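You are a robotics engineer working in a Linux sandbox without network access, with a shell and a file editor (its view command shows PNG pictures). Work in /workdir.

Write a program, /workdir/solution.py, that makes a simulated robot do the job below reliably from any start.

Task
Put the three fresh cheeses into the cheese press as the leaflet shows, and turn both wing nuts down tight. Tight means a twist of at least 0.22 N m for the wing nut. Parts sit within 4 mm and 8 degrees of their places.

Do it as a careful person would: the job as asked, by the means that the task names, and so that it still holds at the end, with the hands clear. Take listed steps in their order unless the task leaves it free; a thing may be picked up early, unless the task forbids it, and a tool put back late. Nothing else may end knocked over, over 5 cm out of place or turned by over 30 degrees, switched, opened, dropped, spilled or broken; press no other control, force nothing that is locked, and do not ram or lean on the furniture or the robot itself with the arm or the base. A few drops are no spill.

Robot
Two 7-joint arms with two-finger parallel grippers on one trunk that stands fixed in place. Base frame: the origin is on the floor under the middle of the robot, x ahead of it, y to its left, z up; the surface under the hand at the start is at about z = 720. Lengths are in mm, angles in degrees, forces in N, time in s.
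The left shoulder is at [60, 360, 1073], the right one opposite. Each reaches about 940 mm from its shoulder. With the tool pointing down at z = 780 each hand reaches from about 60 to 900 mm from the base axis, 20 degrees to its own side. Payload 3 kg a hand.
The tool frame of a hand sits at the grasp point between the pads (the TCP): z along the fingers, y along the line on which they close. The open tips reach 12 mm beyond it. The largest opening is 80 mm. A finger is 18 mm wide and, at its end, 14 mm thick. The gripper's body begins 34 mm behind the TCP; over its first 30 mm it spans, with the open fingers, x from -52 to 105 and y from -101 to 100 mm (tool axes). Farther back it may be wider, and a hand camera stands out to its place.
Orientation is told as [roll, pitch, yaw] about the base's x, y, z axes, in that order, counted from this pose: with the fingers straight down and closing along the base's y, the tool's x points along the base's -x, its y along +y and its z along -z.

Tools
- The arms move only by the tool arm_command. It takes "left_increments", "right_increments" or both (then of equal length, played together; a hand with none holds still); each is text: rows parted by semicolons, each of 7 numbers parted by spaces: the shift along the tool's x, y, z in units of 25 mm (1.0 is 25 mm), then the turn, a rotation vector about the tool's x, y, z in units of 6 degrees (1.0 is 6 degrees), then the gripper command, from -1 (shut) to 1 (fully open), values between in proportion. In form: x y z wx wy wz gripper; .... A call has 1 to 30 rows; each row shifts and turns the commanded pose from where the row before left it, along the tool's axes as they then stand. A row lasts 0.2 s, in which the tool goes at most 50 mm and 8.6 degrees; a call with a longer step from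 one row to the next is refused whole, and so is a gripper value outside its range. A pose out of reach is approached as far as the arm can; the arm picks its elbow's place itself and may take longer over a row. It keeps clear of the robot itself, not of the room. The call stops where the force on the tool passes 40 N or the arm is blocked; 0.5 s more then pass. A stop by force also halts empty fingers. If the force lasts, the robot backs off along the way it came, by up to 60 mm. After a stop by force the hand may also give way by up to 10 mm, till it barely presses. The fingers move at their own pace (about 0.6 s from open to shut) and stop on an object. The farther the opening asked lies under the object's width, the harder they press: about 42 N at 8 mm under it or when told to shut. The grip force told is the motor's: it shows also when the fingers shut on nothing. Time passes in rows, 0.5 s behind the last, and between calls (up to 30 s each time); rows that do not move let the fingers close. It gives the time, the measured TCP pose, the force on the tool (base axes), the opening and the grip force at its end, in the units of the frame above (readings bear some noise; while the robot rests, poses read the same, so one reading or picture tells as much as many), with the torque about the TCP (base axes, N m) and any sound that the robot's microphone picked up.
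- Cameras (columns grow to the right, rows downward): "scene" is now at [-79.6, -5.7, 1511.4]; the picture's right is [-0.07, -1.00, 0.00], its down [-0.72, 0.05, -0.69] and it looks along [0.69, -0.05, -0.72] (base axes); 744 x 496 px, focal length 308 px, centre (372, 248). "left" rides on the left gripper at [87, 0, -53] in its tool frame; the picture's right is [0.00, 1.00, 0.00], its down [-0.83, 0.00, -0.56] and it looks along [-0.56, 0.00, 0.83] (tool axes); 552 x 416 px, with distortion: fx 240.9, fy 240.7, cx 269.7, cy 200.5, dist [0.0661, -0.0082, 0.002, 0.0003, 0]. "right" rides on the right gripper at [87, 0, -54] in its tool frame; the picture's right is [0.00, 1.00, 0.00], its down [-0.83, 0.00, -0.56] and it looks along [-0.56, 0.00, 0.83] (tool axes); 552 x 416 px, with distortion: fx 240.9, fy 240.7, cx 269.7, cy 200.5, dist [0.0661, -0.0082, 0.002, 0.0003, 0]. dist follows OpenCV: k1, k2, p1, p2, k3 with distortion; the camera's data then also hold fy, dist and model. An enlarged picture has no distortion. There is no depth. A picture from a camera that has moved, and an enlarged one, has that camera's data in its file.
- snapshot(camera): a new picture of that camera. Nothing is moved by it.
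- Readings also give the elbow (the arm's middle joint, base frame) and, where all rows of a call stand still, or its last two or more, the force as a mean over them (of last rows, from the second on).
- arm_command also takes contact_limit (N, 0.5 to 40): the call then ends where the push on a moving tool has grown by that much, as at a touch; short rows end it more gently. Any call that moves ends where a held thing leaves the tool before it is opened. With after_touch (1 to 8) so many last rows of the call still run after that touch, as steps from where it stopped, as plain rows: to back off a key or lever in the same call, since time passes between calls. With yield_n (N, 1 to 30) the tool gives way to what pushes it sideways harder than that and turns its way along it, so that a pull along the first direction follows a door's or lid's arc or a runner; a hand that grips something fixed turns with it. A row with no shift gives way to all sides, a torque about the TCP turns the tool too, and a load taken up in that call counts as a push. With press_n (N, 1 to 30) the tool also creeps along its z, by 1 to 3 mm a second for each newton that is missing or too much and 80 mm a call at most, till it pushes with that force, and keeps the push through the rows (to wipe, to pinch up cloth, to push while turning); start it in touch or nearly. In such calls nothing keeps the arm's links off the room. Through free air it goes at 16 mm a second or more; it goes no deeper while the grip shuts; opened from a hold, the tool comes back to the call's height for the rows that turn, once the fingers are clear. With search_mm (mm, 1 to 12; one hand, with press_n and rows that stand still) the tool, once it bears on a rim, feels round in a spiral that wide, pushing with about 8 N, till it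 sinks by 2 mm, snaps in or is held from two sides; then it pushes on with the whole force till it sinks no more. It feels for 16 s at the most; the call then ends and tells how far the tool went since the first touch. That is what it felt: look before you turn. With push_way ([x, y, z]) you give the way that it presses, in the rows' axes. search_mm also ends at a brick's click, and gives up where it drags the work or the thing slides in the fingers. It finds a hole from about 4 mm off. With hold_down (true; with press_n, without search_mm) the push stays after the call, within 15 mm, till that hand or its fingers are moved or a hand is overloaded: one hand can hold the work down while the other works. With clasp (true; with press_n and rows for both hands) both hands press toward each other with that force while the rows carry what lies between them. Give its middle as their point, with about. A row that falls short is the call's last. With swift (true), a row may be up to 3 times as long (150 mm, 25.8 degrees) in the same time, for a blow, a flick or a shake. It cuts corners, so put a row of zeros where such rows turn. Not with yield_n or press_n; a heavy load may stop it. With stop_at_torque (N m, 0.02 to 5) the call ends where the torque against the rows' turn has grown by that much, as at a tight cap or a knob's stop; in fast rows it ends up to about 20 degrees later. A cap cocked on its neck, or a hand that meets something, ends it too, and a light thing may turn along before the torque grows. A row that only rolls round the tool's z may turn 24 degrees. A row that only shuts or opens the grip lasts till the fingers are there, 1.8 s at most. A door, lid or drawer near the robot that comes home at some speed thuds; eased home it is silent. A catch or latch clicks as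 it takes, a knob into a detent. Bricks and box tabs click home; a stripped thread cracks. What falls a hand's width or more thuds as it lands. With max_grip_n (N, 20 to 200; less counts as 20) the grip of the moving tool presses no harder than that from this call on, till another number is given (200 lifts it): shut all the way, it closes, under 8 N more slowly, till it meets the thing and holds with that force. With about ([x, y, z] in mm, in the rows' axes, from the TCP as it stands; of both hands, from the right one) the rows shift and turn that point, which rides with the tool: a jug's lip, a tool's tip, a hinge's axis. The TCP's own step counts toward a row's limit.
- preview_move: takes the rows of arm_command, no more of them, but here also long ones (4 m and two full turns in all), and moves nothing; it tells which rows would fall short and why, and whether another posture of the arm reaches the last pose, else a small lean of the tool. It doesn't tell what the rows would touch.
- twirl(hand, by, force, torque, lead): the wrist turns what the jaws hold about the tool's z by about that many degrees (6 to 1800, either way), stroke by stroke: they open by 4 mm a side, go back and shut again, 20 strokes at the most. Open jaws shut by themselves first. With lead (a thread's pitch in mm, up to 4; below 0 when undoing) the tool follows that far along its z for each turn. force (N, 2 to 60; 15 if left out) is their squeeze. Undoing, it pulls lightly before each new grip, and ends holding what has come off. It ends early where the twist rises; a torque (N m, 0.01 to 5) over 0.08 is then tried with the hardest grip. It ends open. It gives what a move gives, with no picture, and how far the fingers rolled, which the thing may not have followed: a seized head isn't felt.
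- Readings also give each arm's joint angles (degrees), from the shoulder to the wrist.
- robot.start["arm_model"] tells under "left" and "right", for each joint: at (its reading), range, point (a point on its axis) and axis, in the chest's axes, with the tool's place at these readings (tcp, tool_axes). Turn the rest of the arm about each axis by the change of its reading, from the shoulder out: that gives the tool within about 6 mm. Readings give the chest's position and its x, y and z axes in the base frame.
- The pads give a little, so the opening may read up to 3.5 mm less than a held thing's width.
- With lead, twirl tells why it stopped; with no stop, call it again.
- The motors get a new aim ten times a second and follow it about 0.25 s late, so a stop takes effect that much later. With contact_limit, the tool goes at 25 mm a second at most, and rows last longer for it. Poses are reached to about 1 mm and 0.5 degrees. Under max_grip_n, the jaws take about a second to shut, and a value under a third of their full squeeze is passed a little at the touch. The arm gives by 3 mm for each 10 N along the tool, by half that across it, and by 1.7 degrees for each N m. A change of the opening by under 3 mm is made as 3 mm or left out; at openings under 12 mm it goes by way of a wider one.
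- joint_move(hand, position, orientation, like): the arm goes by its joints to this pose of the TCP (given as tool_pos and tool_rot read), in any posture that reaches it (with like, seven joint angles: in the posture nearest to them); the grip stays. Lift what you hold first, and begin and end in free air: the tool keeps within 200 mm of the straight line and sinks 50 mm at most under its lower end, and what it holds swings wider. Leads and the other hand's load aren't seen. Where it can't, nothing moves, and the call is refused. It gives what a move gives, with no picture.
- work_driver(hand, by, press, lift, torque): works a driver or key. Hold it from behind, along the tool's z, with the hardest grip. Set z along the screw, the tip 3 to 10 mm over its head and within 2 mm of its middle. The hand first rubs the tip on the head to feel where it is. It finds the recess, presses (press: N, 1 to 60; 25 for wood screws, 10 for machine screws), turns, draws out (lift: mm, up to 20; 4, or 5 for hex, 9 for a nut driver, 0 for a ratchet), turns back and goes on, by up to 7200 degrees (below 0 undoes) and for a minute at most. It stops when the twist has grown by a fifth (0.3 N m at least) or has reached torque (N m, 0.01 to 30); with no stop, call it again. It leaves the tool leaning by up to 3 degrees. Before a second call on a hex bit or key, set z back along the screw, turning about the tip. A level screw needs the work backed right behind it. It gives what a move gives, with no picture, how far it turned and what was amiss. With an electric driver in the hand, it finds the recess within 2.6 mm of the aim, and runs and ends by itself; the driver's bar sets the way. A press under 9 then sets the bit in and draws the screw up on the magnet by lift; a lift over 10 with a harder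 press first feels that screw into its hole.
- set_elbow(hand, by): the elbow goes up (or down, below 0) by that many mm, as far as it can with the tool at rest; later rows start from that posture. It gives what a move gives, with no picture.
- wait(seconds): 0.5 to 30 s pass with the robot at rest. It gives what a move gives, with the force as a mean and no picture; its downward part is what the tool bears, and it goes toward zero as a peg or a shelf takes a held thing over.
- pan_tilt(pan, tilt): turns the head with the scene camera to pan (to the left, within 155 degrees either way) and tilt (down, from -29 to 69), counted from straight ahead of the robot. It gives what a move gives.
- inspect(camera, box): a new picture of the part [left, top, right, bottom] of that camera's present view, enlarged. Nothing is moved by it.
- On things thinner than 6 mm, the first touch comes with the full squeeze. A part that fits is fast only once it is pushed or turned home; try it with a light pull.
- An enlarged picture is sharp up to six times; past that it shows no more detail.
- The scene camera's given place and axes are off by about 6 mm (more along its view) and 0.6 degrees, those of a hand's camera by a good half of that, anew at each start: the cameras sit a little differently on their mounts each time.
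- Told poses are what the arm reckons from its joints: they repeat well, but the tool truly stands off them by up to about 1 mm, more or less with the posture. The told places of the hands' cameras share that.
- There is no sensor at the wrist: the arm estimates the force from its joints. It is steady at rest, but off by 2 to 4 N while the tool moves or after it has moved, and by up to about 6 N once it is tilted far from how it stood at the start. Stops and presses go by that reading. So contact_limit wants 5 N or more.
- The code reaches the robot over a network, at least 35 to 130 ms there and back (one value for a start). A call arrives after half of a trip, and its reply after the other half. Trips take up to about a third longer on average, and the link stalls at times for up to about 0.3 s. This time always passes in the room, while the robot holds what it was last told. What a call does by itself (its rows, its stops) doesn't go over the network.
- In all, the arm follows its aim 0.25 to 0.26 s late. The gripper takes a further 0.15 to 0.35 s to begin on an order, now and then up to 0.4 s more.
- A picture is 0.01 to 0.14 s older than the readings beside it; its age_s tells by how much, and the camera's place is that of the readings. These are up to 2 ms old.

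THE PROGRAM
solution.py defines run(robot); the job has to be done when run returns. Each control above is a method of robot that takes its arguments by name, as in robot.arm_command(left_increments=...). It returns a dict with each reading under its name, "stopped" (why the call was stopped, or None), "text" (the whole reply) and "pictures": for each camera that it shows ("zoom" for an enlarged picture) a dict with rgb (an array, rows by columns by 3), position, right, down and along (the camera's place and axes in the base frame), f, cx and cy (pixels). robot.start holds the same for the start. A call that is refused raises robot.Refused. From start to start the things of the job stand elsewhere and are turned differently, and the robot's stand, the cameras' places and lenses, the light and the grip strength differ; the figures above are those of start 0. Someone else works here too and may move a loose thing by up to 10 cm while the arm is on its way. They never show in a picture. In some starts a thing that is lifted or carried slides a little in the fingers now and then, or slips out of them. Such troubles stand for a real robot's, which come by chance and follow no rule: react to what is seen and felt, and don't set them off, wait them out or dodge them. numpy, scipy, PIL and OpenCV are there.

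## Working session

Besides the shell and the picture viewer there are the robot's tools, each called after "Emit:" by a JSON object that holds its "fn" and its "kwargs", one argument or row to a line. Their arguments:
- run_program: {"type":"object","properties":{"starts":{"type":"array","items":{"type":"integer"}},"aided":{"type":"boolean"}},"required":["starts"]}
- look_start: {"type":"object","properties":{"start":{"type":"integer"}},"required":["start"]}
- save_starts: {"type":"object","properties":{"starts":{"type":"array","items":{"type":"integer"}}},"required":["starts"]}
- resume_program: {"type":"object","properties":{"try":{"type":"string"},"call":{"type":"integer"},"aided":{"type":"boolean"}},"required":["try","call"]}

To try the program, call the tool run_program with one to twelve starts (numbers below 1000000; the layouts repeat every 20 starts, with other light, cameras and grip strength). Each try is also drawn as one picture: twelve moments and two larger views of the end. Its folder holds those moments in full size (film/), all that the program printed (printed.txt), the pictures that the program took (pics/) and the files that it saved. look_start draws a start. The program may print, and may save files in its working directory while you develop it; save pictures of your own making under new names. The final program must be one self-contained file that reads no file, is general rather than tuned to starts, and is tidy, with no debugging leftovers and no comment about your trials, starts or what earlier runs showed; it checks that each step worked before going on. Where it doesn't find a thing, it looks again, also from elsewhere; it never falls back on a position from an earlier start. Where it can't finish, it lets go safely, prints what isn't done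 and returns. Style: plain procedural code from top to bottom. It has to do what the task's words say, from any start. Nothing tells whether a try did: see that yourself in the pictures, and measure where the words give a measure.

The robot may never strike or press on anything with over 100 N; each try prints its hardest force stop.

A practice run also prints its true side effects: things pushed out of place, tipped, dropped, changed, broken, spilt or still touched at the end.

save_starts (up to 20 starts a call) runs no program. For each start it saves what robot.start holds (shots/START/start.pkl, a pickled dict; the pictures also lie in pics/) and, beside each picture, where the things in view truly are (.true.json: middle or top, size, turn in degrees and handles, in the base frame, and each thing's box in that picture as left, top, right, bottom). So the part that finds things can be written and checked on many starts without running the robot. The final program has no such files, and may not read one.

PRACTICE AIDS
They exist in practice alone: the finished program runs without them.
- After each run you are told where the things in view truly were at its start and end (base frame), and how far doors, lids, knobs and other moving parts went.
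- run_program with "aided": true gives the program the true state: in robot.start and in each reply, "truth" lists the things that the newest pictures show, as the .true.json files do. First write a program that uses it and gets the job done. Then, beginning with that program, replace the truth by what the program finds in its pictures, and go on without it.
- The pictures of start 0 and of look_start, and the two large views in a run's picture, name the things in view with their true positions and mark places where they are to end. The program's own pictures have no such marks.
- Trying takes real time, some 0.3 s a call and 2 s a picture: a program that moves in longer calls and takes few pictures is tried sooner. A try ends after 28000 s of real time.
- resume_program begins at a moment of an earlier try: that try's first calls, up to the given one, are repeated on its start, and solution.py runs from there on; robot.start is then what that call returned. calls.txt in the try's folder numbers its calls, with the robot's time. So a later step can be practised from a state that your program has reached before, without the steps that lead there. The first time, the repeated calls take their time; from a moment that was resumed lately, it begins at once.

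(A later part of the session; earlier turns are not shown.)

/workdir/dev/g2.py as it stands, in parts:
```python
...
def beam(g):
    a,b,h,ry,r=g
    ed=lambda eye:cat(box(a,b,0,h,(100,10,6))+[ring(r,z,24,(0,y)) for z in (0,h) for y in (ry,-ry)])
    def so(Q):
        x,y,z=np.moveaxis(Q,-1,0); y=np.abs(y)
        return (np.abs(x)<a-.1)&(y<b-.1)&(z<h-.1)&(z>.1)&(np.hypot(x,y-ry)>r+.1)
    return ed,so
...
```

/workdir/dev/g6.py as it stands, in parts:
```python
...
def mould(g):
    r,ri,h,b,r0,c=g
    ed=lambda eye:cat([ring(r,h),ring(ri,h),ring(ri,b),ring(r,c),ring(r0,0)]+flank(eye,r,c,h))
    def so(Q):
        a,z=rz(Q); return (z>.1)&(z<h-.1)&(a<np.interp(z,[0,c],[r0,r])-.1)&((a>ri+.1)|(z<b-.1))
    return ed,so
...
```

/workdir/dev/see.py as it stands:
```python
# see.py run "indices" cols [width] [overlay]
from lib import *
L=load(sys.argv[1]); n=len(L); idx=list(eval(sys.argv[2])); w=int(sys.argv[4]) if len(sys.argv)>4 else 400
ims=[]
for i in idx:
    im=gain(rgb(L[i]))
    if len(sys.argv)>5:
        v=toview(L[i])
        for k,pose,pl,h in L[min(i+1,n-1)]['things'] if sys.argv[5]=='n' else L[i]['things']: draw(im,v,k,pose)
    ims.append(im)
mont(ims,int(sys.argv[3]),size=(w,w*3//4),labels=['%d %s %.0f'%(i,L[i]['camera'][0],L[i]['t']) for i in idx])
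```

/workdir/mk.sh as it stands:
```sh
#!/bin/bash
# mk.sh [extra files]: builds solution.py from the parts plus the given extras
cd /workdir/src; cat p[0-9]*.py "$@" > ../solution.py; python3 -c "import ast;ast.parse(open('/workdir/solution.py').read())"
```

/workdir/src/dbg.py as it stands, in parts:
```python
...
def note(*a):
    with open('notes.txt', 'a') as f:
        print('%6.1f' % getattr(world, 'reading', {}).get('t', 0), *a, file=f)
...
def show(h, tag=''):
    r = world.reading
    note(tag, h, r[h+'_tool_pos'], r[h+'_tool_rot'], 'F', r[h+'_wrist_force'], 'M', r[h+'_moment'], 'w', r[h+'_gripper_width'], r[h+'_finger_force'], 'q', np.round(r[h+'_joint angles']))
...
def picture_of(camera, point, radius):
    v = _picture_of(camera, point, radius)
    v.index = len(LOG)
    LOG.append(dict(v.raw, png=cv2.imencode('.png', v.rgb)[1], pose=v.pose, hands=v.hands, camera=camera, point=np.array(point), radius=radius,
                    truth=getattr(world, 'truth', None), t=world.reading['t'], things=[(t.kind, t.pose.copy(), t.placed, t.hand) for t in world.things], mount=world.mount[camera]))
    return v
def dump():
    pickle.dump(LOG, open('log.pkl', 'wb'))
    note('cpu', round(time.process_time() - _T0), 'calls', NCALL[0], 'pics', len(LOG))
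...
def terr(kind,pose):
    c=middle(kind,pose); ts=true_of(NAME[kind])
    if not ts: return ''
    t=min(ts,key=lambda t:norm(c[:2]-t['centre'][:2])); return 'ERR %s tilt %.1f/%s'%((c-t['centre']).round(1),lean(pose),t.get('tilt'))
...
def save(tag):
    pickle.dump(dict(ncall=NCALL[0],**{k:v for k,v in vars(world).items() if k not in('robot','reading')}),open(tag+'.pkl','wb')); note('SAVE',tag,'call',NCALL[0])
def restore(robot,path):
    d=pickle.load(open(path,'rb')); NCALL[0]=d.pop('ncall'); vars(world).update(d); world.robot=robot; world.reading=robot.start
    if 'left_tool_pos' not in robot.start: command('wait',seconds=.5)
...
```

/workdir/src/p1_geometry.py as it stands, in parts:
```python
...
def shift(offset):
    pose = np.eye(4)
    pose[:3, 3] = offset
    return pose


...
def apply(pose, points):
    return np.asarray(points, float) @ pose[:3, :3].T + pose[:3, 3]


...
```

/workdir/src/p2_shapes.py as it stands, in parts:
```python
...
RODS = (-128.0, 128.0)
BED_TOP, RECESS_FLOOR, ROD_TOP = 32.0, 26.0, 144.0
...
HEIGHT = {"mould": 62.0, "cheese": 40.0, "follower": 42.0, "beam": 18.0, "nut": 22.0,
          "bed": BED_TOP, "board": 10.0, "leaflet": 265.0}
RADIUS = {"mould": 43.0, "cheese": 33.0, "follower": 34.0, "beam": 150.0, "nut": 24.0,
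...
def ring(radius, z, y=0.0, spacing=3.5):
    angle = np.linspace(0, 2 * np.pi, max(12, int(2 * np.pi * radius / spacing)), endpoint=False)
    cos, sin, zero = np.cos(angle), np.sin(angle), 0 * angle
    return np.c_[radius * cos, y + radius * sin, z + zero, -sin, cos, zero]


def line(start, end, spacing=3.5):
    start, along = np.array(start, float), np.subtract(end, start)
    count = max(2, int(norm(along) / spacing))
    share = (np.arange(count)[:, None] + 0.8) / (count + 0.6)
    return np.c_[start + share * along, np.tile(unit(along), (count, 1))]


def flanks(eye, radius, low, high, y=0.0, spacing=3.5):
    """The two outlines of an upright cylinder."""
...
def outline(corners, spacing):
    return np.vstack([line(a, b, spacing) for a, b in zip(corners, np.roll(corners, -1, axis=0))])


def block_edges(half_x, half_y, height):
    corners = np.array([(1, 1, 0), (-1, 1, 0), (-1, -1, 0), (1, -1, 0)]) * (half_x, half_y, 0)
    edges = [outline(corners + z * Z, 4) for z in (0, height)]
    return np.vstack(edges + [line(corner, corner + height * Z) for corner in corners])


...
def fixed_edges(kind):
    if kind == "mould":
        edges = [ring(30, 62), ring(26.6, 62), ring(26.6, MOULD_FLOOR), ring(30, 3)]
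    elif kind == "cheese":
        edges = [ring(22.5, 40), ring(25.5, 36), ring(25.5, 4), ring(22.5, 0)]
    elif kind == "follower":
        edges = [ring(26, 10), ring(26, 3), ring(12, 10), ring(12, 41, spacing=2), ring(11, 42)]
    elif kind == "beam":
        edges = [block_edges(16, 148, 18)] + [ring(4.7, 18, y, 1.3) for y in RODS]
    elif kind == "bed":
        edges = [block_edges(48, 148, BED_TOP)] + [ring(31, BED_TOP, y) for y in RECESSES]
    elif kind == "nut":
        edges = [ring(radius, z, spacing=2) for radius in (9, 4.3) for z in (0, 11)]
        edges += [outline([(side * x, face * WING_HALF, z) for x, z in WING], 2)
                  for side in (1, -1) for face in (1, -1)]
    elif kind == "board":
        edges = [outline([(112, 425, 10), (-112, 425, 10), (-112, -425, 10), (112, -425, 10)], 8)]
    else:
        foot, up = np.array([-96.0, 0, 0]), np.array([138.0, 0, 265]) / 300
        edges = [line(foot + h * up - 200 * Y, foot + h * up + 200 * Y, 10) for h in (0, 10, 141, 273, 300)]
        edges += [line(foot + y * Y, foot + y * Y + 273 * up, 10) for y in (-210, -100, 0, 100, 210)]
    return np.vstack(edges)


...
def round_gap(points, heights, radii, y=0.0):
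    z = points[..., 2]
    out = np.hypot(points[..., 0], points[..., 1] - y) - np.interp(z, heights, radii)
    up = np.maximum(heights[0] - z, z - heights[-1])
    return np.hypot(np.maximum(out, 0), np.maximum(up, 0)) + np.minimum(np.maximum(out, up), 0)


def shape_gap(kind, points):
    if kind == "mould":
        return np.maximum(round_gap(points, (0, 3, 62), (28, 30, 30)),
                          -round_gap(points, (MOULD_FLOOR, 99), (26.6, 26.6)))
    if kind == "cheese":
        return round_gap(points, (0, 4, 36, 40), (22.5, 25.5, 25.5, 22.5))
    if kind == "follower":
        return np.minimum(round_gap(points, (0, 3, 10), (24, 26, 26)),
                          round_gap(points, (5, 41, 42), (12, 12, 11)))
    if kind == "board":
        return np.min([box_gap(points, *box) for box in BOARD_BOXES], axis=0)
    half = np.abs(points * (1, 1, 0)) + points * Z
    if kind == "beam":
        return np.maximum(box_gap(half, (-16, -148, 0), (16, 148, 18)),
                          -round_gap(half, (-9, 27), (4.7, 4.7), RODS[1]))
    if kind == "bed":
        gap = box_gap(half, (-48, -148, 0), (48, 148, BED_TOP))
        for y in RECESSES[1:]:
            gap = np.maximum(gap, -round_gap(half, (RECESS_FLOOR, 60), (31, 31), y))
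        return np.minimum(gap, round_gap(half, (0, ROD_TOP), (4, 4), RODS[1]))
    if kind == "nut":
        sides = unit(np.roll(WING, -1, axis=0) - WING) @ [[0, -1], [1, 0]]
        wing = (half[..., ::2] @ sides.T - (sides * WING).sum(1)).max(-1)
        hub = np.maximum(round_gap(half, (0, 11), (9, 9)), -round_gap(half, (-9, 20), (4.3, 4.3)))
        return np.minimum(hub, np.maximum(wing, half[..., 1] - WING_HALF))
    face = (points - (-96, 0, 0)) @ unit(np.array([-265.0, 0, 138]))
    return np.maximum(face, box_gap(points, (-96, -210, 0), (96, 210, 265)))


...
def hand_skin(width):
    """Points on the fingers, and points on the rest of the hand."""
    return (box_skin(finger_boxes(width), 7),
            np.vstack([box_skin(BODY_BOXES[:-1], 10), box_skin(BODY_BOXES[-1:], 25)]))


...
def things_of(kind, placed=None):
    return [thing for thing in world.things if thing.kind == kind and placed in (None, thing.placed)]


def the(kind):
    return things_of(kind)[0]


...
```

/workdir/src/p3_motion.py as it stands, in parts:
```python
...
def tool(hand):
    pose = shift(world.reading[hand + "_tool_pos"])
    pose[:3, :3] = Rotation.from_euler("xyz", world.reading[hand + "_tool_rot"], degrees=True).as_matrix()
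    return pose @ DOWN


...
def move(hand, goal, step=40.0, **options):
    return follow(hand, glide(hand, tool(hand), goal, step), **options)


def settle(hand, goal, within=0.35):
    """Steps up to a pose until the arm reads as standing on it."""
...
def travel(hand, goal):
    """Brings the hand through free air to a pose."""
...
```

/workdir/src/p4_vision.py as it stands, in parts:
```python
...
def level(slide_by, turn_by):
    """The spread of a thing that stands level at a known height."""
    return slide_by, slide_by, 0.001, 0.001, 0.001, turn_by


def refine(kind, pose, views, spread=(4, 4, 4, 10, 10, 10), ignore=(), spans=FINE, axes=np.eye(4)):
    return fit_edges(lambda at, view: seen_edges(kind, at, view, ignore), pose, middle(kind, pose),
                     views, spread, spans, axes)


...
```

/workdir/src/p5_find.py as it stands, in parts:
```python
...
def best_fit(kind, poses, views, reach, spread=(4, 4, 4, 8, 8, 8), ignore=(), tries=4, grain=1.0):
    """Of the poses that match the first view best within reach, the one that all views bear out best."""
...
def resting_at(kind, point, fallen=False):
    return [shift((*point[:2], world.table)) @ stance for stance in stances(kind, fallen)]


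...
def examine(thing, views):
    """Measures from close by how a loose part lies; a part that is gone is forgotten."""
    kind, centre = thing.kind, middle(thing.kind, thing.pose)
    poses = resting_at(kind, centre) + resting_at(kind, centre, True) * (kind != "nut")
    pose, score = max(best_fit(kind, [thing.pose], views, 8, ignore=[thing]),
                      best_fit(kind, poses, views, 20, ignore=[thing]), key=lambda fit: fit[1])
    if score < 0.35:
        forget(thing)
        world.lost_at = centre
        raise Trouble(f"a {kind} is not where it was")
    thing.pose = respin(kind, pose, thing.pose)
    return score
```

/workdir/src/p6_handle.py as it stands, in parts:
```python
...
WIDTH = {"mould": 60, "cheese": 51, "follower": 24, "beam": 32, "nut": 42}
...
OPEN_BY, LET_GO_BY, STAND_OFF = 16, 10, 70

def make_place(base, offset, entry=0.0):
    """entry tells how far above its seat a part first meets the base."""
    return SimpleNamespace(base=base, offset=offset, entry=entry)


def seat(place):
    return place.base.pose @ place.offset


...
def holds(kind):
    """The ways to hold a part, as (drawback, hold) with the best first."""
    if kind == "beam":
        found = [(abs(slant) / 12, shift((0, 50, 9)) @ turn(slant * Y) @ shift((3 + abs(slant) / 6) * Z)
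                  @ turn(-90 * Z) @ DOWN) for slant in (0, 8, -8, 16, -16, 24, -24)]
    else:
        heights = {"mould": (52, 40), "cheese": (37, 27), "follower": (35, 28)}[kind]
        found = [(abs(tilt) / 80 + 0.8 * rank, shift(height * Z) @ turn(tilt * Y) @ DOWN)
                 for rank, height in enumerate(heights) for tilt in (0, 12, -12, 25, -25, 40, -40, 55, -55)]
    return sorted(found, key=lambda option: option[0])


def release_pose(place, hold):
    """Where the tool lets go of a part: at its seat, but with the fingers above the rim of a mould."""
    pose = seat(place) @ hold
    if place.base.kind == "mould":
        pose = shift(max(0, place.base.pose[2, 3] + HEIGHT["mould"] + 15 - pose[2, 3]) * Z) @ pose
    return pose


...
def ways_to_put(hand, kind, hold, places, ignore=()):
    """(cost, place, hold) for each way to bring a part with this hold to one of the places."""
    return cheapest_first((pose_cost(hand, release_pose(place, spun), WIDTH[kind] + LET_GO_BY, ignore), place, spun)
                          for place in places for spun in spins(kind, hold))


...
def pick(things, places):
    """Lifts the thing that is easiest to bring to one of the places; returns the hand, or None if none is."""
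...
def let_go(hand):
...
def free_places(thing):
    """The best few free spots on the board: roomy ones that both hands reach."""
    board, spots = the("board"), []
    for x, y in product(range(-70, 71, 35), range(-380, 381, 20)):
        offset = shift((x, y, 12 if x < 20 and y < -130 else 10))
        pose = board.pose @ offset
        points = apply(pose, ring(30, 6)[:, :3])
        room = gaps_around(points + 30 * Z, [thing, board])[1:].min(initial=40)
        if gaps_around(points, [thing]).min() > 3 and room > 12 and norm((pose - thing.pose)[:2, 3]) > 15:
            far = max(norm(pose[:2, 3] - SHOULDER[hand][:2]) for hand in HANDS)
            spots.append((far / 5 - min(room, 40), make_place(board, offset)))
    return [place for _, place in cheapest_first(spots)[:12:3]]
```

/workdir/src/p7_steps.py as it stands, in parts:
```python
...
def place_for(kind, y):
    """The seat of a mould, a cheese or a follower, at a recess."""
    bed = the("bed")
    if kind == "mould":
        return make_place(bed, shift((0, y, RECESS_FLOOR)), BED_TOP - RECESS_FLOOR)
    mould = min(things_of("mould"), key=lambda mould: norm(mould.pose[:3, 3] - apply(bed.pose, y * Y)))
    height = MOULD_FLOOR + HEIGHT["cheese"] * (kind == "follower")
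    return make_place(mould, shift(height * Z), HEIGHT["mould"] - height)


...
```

View /workdir/a.png

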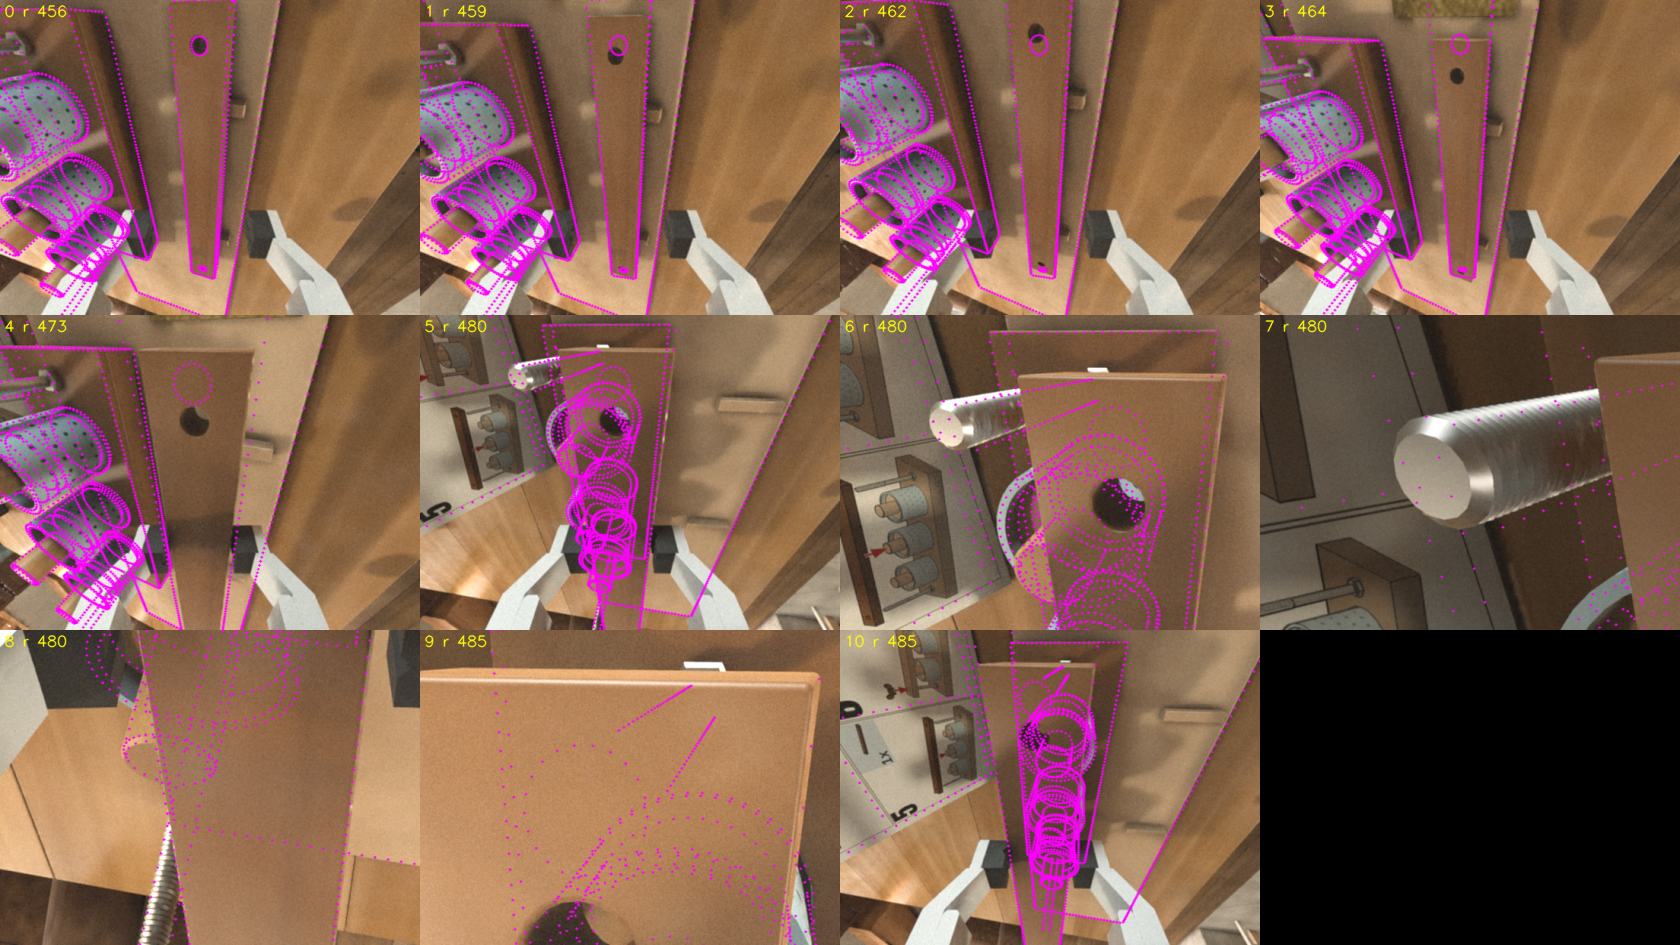

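```bash
cd /workdir/src; python3 - <<'E'
s=open('p2_shapes.py').read()
s=s.replace('''def block_edges(half_x, half_y, height):
    corners = np.array([(1, 1, 0), (-1, 1, 0), (-1, -1, 0), (1, -1, 0)]) * (half_x, half_y, 0)
    edges = [outline(corners + z * Z, 4) for z in (0, height)]
    return np.vstack(edges + [line(corner, corner + height * Z) for corner in corners])
''','''def block_edges(half_x, half_y, height, long_spacing, short_spacing):
    corners = np.array([(1, 1, 0), (-1, 1, 0), (-1, -1, 0), (1, -1, 0)]) * (half_x, half_y, 0)
    edges = [line(corners[i - 1] + z * Z, corners[i] + z * Z, short_spacing if i % 2 else long_spacing)
             for i in range(4) for z in (0, height)]
    return np.vstack(edges + [line(corner, corner + height * Z) for corner in corners])
''')
s=s.replace('''[block_edges(16, 148, 18)] + [ring(4.7, 18, y, 1.3) for y in RODS]''','''[block_edges(16, 148, 18, 10, 2.5)] + [ring(4.7, z, y, 1.1) for y in RODS for z in (0, 18)]
    elif kind == "rods":
        edges = [ring(radius, z, y, 0.8) for y in RODS for radius, z in ((2.8, ROD_TOP), (4, ROD_TOP - 1.3))]''')
s=s.replace('block_edges(48, 148, BED_TOP)','block_edges(48, 148, BED_TOP, 4, 4)')
s=s.replace('''for y in RODS]
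    return np.vstack(edges)


def box_gap''','''for y in RODS]
    elif kind == "rods":
        edges += [flanks(eye, 4, ROD_TOP - 40, ROD_TOP - 1.3, y, 2) for y in RODS]
    return np.vstack(edges)


def box_gap''')
s=s.replace('''        return np.minimum(gap, round_gap(half, (0, ROD_TOP), (4, 4), RODS[1]))
''','''        return np.minimum(gap, shape_gap("rods", points))
    if kind == "rods":
        return round_gap(half, (0, ROD_TOP - 1.3, ROD_TOP), (4, 4, 2.8), RODS[1])
''')
s=s.replace('''"bed": BED_TOP, "board": 10.0,''','''"bed": BED_TOP, "rods": ROD_TOP, "board": 10.0,''')
open('p2_shapes.py','w').write(s)
s=open('p5_find.py').read()
s=s.replace('''    poses = resting_at(kind, centre) + resting_at(kind, centre, True) * (kind != "nut")
    pose, score = max(best_fit(kind, [thing.pose], views, 8, ignore=[thing]),
                      best_fit(kind, poses, views, 20, ignore=[thing]), key=lambda fit: fit[1])
''','''    spread = level(4, 2) if kind == "beam" else (4, 4, 4, 8, 8, 8)
    poses = resting_at(kind, centre) + resting_at(kind, centre, True) * (kind != "nut")
    pose, score = max(refine(kind, thing.pose, views, spread, [thing]),
                      best_fit(kind, poses, views, 20, spread, [thing]), key=lambda fit: fit[1])
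''')
open('p5_find.py','w').write(s)
s=open('p6_handle.py').read()
s=s.replace('shift((0, 50, 9))','shift((0, 41, 9))')
open('p6_handle.py','w').write(s)
E
cat > e_b.py <<'E'
def run(robot):
    restore(robot,'/workdir/runs/012_start0/parked.pkl')
    try:
        for t in things_of('cheese')+things_of('follower'): t.pose=shift(-2*Z)@t.pose
        bed=the('bed'); beam=the('beam'); board=the('board')
        place=make_place(bed,shift(112*Z),32)
        spot=make_place(board,shift((-160,0,0)))
        hand=pick([beam],[spot])
        goal=shift((seat(spot)-beam.pose)[:3,3])@tool(hand)
        travel(hand,shift(15*Z)@goal); move(hand,shift(-8*Z)@goal,2.5,contact_limit=6); show(hand); let_go(hand); beam.pose=seat(spot)
        hand=pick([beam],[place])
        _,_,hold=ways_to_put(hand,'beam',inv(beam.grasp),[place])[0]
        beside=seat(place)@shift((-32,0,14))@hold
        travel(hand,shift(30*Z)@beside); settle(hand,beside)
        save('beside')
        T=tool(hand)
        rods=sorted([apply(bed.pose,(0,y,ROD_TOP)) for y in RODS],key=lambda p:-apply(inv(T),p)[0])
        picture_of(hand,apply(T,(40,0,0)),300)
        picture_of(hand,rods[0]-15*X,24)
        picture_of(hand,rods[0],10)
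        picture_of(hand,rods[1]-15*X,30)
        note(terr('beam',beam.pose),terr('bed',bed.pose))
        move(hand,shift(26*Z)@beside,10); settle(hand,seat(place)@shift((0,0,38))@hold)
        picture_of(hand,rods[0]+15*Z,12)
        picture_of(hand,apply(tool(hand),(40,0,0)),300)
        save('over')
    except Trouble as e: print(e)
    finally:
        dump()
E
../mk.sh dbg.py e_b.py
```

```text
(no output)
```

Emit:
{"fn": "resume_program", "kwargs": {
  "try": "012_start0",
  "call": 327,
  "aided": true
}}

```text
start 0: the program crashed; ended at 450 s after 0 calls; force stops 0; side effects: none; picture: runs/014_start0/film.png
truly, at the start (base frame, mm): press bed middle [801.0, -42.0, 802.0], turned 88.0 degrees; cheese mould middle [678.0, 165.0, 761.0], turned -90.0 degrees; fresh cheese middle [718.0, -280.0, 752.0], turned -79.0 degrees; wooden follower middle [753.0, 192.0, 751.0], turned -100.0 degrees; cheese mould middle [678.0, 255.0, 761.0], turned -90.0 degrees; fresh cheese middle [817.0, -484.0, 746.0], turned 15.0 degrees; wooden follower middle [831.0, 253.0, 751.0], turned -169.0 degrees; cheese mould middle [612.0, 408.0, 756.0], turned 75.0 degrees; fresh cheese middle [791.0, -363.0, 750.0], turned -157.0 degrees; wooden follower middle [757.0, 399.0, 747.0], turned 70.0 degrees; press beam middle [663.0, -45.0, 751.0], turned -90.0 degrees; wing nut middle [615.0, -334.0, 729.0], turned -179.0 degrees; wing nut middle [674.0, -477.0, 731.0], turned -177.0 degrees; draining board middle [735.0, -45.0, 731.0], turned -90.0 degrees; cheese press leaflet middle [991.0, -237.0, 853.0], turned -86.0 degrees
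truly, at the end (base frame, mm): press bed middle [793.0, -42.0, 802.0], turned 90.0 degrees; cheese mould middle [794.0, -121.0, 787.0], turned 162.0 degrees; wooden follower middle [792.0, 36.0, 821.0], turned -145.0 degrees; cheese mould middle [794.0, -43.0, 787.0], turned -77.0 degrees; wooden follower middle [793.0, -43.0, 821.0], turned 160.0 degrees; cheese mould middle [792.0, 36.0, 787.0], turned -21.0 degrees; wooden follower middle [794.0, -120.0, 821.0], turned -51.0 degrees; press beam middle [663.0, -45.0, 751.0], turned -90.0 degrees; wing nut middle [615.0, -334.0, 729.0], turned -179.0 degrees; wing nut middle [674.0, -477.0, 731.0], turned -177.0 degrees; wrapped cheese middle [595.0, -720.0, 740.0], turned -94.0 degrees; pasta box middle [690.0, -740.0, 750.0], turned -87.0 degrees
Traceback (most recent call last):
  File "solution.py", line 1374, in run
    goal=shift((seat(spot)-beam.pose)[:3,3])@tool(hand)
                                             ~~~~^^^^^^
  File "solution.py", line 316, in tool
    pose = shift(world.reading[hand + "_tool_pos"])
                               ~~~~~^~~~~~~~~~~~~
TypeError: unsupported operand type(s) for +: 'NoneType' and 'str'
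```

```bash
cd /workdir; cut -c1-150 runs/014_start0/notes.txt; cd dev; python3 see.py 014 "range(n)" 4 420
```

```text
 450.0 choose none
 450.0 cpu 0 calls 327 pics 0Traceback (most recent call last):
  File "/workdir/dev/see.py", line 11, in <module>
    mont(ims,int(sys.argv[3]),size=(w,w*3//4),labels=['%d %s %.0f'%(i,L[i]['camera'][0],L[i]['t']) for i in idx])
    ~~~~^^^^^^^^^^^^^^^^^^^^^^^^^^^^^^^^^^^^^^^^^^^^^^^^^^^^^^^^^^^^^^^^^^^^^^^^^^^^^^^^^^^^^^^^^^^^^^^^^^^^^^^^^
  File "/workdir/dev/lib.py", line 20, in mont
    cv2.imwrite(out,np.vstack([np.hstack(o[i:i+cols]) for i in range(0,len(o),cols)])[:,:,::-1])
                    ~~~~~~~~~^^^^^^^^^^^^^^^^^^^^^^^^^^^^^^^^^^^^^^^^^^^^^^^^^^^^^^^^
    return _nx.concatenate(arrs, 0, dtype=dtype, casting=casting)
           ~~~~~~~~~~~~~~~^^^^^^^^^^^^^^^^^^^^^^^^^^^^^^^^^^^^^^^
ValueError: need at least one array to concatenate
```

View /workdir/a.png

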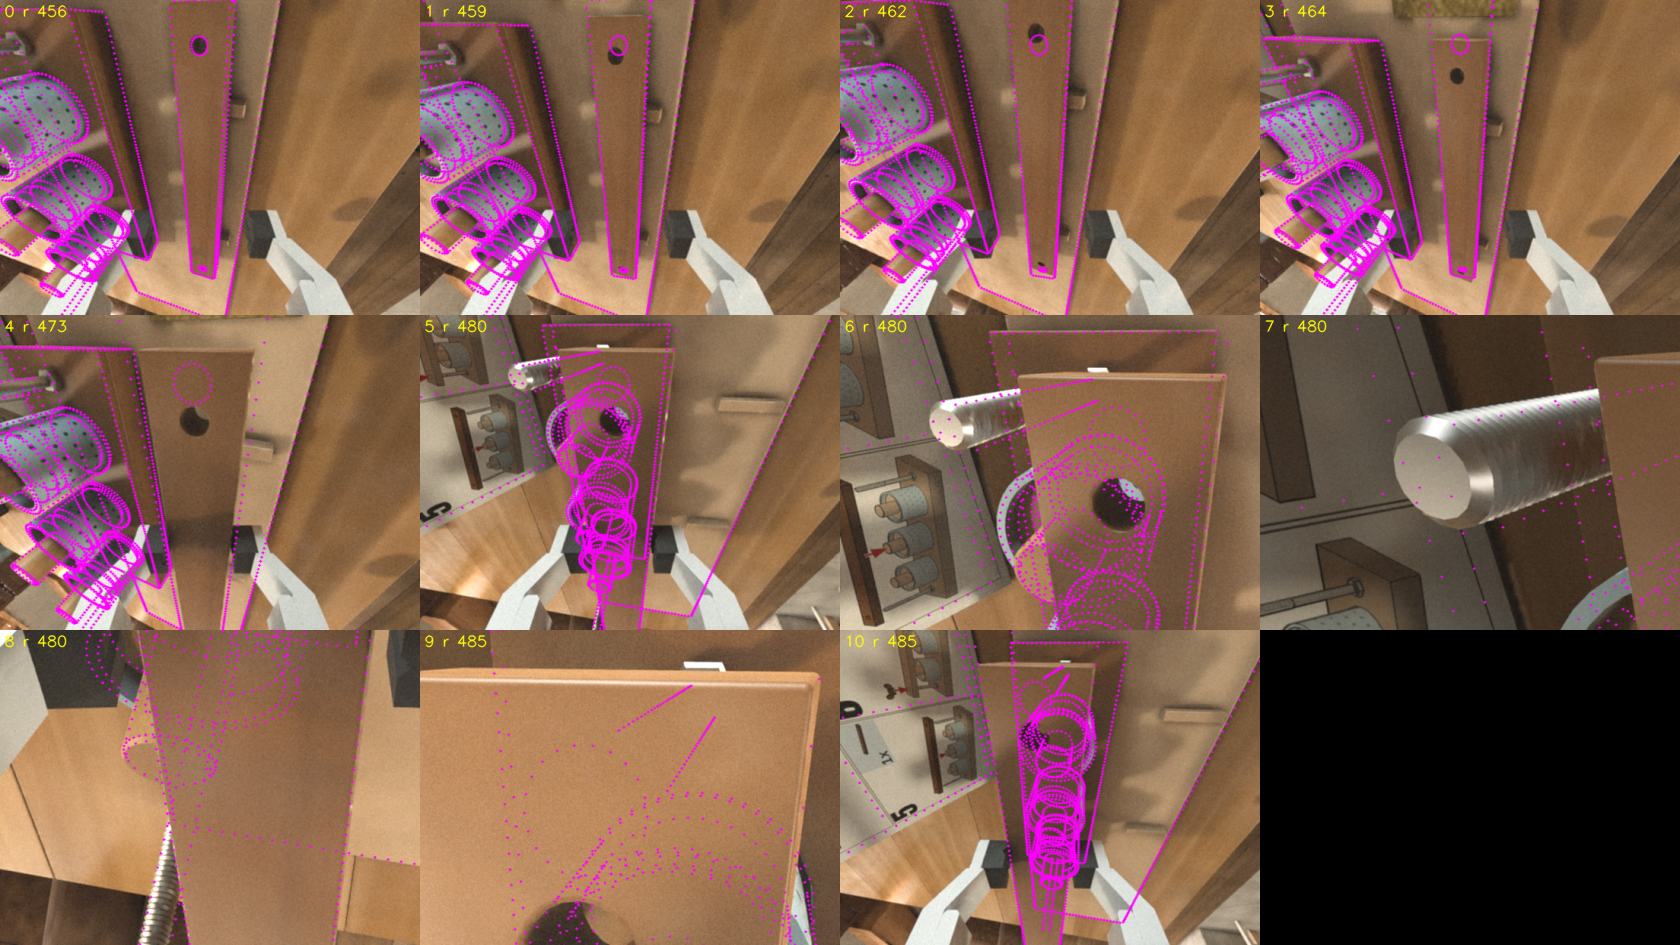

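```bash
cd /workdir/src; python3 - <<'E'
s=open('p6_handle.py').read()
s=s.replace('''def make_place(base, offset, entry=0.0):
    """entry tells how far above its seat a part first meets the base."""
    return SimpleNamespace(base=base, offset=offset, entry=entry)
''','''def make_place(kind, base, offset, entry=0.0, floor=0.0):
    """Above the seat, the part first meets the base at entry, and the fingers have to stay over floor."""
    return SimpleNamespace(kind=kind, base=base, offset=offset, entry=entry, floor=floor)
''')
s=s.replace('''    """Where the tool lets go of a part: at its seat, but with the fingers above the rim of a mould."""
    pose = seat(place) @ hold
    if place.base.kind == "mould":
        pose = shift(max(0, place.base.pose[2, 3] + HEIGHT["mould"] + 15 - pose[2, 3]) * Z) @ pose
    return pose
''','''    """Where the tool lets go of a part: as near to its seat as the fingers get."""
    lowest = apply(hold, hand_skin(WIDTH[place.kind] + LET_GO_BY)[0])[:, 2].min()
    return seat(place) @ shift(max(0, place.floor + 2.5 - lowest) * Z) @ hold
''')
s=s.replace('make_place(board, offset)','make_place(thing.kind, board, offset)')
open('p6_handle.py','w').write(s)
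s=open('p7_steps.py').read()
s=s.replace('make_place(bed, shift((0, y, RECESS_FLOOR)), BED_TOP - RECESS_FLOOR)','make_place(kind, bed, shift((0, y, RECESS_FLOOR)), BED_TOP - RECESS_FLOOR)')
s=s.replace('make_place(mould, shift(height * Z), HEIGHT["mould"] - height)','make_place(kind, mould, shift(height * Z), HEIGHT["mould"] - height, HEIGHT["mould"] - height)')
open('p7_steps.py','w').write(s)
s=open('e_b.py').read()
s=s.replace("make_place(bed,shift(112*Z),32)","make_place('beam',bed,shift(112*Z),32,-20)").replace("make_place(board,","make_place('beam',board,")
s=s.replace("shift(-8*Z)@goal,2.5","shift(8*Z)@goal,2.5")
open('e_b.py','w').write(s)
E
../mk.sh dbg.py e_b.py; rm ../a.png
```

```text
(no output)
```

Emit:
{"fn": "resume_program", "kwargs": {
  "try": "012_start0",
  "call": 327,
  "aided": true
}}

```text
start 0: the program crashed; ended at 474 s after 15 calls; force stops 0; side effects: none; picture: runs/015_start0/film.png
truly, at the start (base frame, mm): press bed middle [801.0, -42.0, 802.0], turned 88.0 degrees; cheese mould middle [678.0, 165.0, 761.0], turned -90.0 degrees; fresh cheese middle [718.0, -280.0, 752.0], turned -79.0 degrees; wooden follower middle [753.0, 192.0, 751.0], turned -100.0 degrees; cheese mould middle [678.0, 255.0, 761.0], turned -90.0 degrees; fresh cheese middle [817.0, -484.0, 746.0], turned 15.0 degrees; wooden follower middle [831.0, 253.0, 751.0], turned -169.0 degrees; cheese mould middle [612.0, 408.0, 756.0], turned 75.0 degrees; fresh cheese middle [791.0, -363.0, 750.0], turned -157.0 degrees; wooden follower middle [757.0, 399.0, 747.0], turned 70.0 degrees; press beam middle [663.0, -45.0, 751.0], turned -90.0 degrees; wing nut middle [615.0, -334.0, 729.0], turned -179.0 degrees; wing nut middle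 [674.0, -477.0, 731.0], turned -177.0 degrees; draining board middle [735.0, -45.0, 731.0], turned -90.0 degrees; cheese press leaflet middle [991.0, -237.0, 853.0], turned -86.0 degrees
truly, at the end (base frame, mm): press bed middle [793.0, -42.0, 802.0], turned 90.0 degrees; cheese mould middle [794.0, -121.0, 787.0], turned 162.0 degrees; wooden follower middle [792.0, 36.0, 821.0], turned -145.0 degrees; cheese mould middle [794.0, -43.0, 787.0], turned -77.0 degrees; wooden follower middle [793.0, -43.0, 821.0], turned 160.0 degrees; cheese mould middle [792.0, 36.0, 787.0], turned -21.0 degrees; wooden follower middle [794.0, -120.0, 821.0], turned -51.0 degrees; press beam middle [574.0, -46.0, 729.0], turned -89.0 degrees; wing nut middle [615.0, -334.0, 729.0], turned -179.0 degrees; wing nut middle [674.0, -477.0, 731.0], turned -177.0 degrees; draining board middle [735.0, -45.0, 731.0], turned -90.0 degrees; wrapped cheese middle [595.0, -720.0, 740.0], turned -94.0 degrees; pasta box middle [690.0, -740.0, 750.0], turned -87.0 degrees
Traceback (most recent call last):
  File "solution.py", line 1375, in run
    _,_,hold=ways_to_put(hand,'beam',inv(beam.grasp),[place])[0]
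             ~~~~~~~~~~~^^^^^^^^^^^^^^^^^^^^^^^^^^^^^^^^^^^^^
  File "solution.py", line 1038, in ways_to_put
    return cheapest_first((pose_cost(hand, release_pose(place, spun), WIDTH[kind] + LET_GO_BY, ignore), place, spun)
  File "solution.py", line 1033, in cheapest_first
    return sorted((option for option in options if np.isfinite(option[0])), key=lambda option: option[0])
  File "solution.py", line 1033, in <genexpr>
    return sorted((option for option in options if np.isfinite(option[0])), key=lambda option: option[0])
                                        ^^^^^^^
  File "solution.py", line 1038, in <genexpr>
    return cheapest_first((pose_cost(hand, release_pose(place, spun), WIDTH[kind] + LET_GO_BY, ignore), place, spun)
                           ~~~~~~~~~^^^^^^^^^^^^^^^^^^^^^^^^^^^^^^^^^^^^^^^^^^^^^^^^^^^^^^^^^^^^^^^^^^
  File "solution.py", line 422, in pose_cost
    swing, _, roll = attitude(hand, pose)
                     ~~~~~~~~^^^^^^^^^^^^
  File "solution.py", line 332, in attitude
    easy = heading(pose[:3, 3] - SHOULDER[hand]) - SIDE[hand] * WRIST_MIDDLE
                                 ~~~~~~~~^^^^^^
KeyError: None
```

```bash
cd /workdir; cut -c1-150 runs/015_start0/notes.txt; cd dev; python3 see.py 015 "range(n)" 4 420
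```

```text
 450.0 choose left beam at [662. -45. 742.] hold 14/-0 att sw 0,-16 roll -13
 456.4 examine beam #0 0.58 d [ 0.2 -0.2  0. ] [-0.   0.   0.1] ERR [-0.4 -0.7 -0. ] tilt 0.0/0
 463.3 grip 34.6 33.3
 465.1 fit_load #1 0.77 d [ 0.6  0.3 -0.4] [ 0.3 -0.2 -0.1] ERR [-0.4 -0.8 -0.7] tilt 0.5/0
 469.3  left [572.9, -5.9, 742.2] [15.8, 0.3, -89.5] F [-0.9, -0.3, 0.1] M [-0.02, -0.03, -0.05] w 34.6 33.4 q [-109.  -51.  149.  111.   43.   16.  -
 473.6 choose none
 473.6 cpu 0 calls 342 pics 2
```

View /workdir/a.png

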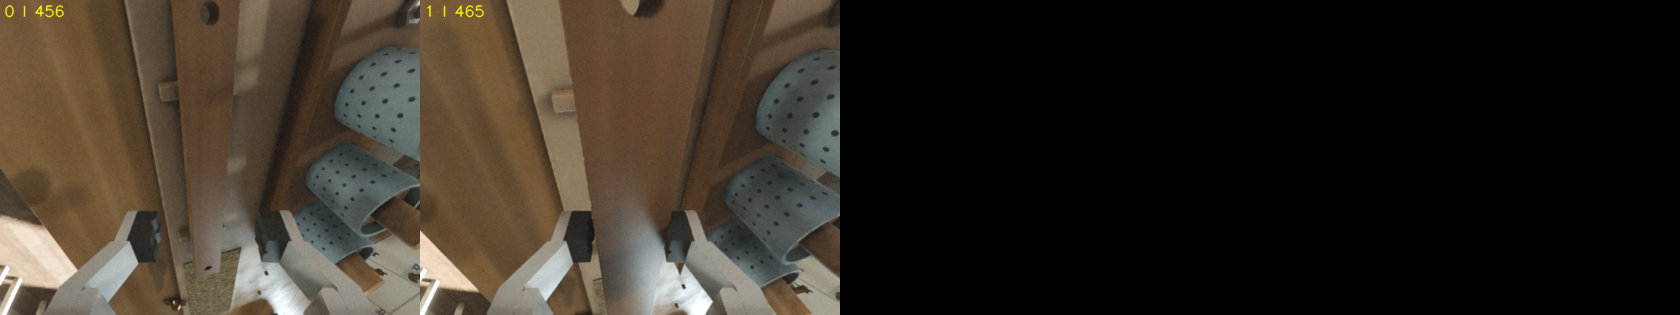

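```bash
cd /workdir/src; sed -i 's/shift((0, 41, 9)) @ turn(slant \* Y) @ shift((3 + abs(slant) \/ 6) \* Z)/shift((0, 47, 9)) @ turn(slant * Y) @ shift(5.5 * Z)/' p6_handle.py; ../mk.sh dbg.py e_b.py; rm ../a.png
```

```text
(no output)
```

Emit:
{"fn": "resume_program", "kwargs": {
  "try": "012_start0",
  "call": 327,
  "aided": true
}}

```text
start 0: the program ran to its end; ended at 506 s after 42 calls; force stops 0; side effects: press beam is still touched; picture: runs/016_start0/film.png
truly, at the start (base frame, mm): press bed middle [801.0, -42.0, 802.0], turned 88.0 degrees; cheese mould middle [678.0, 165.0, 761.0], turned -90.0 degrees; fresh cheese middle [718.0, -280.0, 752.0], turned -79.0 degrees; wooden follower middle [753.0, 192.0, 751.0], turned -100.0 degrees; cheese mould middle [678.0, 255.0, 761.0], turned -90.0 degrees; fresh cheese middle [817.0, -484.0, 746.0], turned 15.0 degrees; wooden follower middle [831.0, 253.0, 751.0], turned -169.0 degrees; cheese mould middle [612.0, 408.0, 756.0], turned 75.0 degrees; fresh cheese middle [791.0, -363.0, 750.0], turned -157.0 degrees; wooden follower middle [757.0, 399.0, 747.0], turned 70.0 degrees; press beam middle [663.0, -45.0, 751.0], turned -90.0 degrees; wing nut middle [615.0, -334.0, 729.0], turned -179.0 degrees; wing nut middle [674.0, -477.0, 731.0], turned -177.0 degrees; draining board middle [735.0, -45.0, 731.0], turned -90.0 degrees; cheese press leaflet middle [991.0, -237.0, 853.0], turned -86.0 degrees
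truly, at the end (base frame, mm): press bed middle [793.0, -42.0, 802.0], turned 90.0 degrees; cheese mould middle [794.0, -121.0, 787.0], turned 162.0 degrees; wooden follower middle [792.0, 36.0, 821.0], turned -145.0 degrees; cheese mould middle [794.0, -43.0, 787.0], turned -77.0 degrees; wooden follower middle [793.0, -43.0, 821.0], turned 160.0 degrees; cheese mould middle [792.0, 36.0, 787.0], turned -21.0 degrees; wooden follower middle [794.0, -120.0, 821.0], turned -51.0 degrees; press beam middle [792.0, -41.0, 889.0], turned -90.0 degrees; wing nut middle [615.0, -334.0, 729.0], turned -179.0 degrees; wing nut middle [674.0, -477.0, 731.0], turned -177.0 degrees; draining board middle [735.0, -45.0, 731.0], turned -90.0 degrees; cheese press leaflet middle [991.0, -237.0, 853.0], turned -86.0 degrees
```

```bash
cd /workdir; cut -c1-150 runs/016_start0/notes.txt; cd dev; python3 see.py 016 "range(2,n)" 4 420
```

```text
 450.0 choose left beam at [662. -45. 742.] hold 14/-0 att sw 0,-16 roll -14
 456.4 examine beam #0 0.55 d [-0.3  0.7 -0. ] [ 0.  -0.   0.1] ERR [-0.9  0.3 -0. ] tilt 0.0/0
 463.3 grip 34.6 33.0
 465.1 fit_load #1 0.70 d [ 0.8 -0.4 -0.9] [ 0.6 -0.3  0.2] ERR [-0.3  0.1 -1.3] tilt 0.7/0
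 469.2  left [572.2, 0.5, 744.4] [15.8, -0.1, -89.5] F [0.1, -0.1, 0.1] M [-0.1, 0.08, -0.02] w 34.6 32.8 q [-110.  -50.  150.  113.   42.   15.  -78.
 478.6 choose right beam at [575. -46. 720.] hold 14/0 att sw 0,0 roll 18
 484.8 examine beam #2 0.57 d [0.1 0.6 0. ] [ 0.  -0.  -0.1] ERR [-0.   1.1 -0. ] tilt 0.0/0
 491.8 grip 31.7 34.1
 493.6 fit_load #3 0.66 d [ 0.1 -1.6 -0.1] [-0.  -0.1  0. ] ERR [ 0.1 -0.6  0.2] tilt 0.1/0
 500.6 SAVE beside call 358
 500.6 ERR [ 0.1 -0.3 -0.2] tilt 0.1/0 ERR [ -0.3  -0.3 -56. ] tilt 0.0/0
 506.1 SAVE over call 369
 506.1 cpu 1 calls 369 pics 10
```

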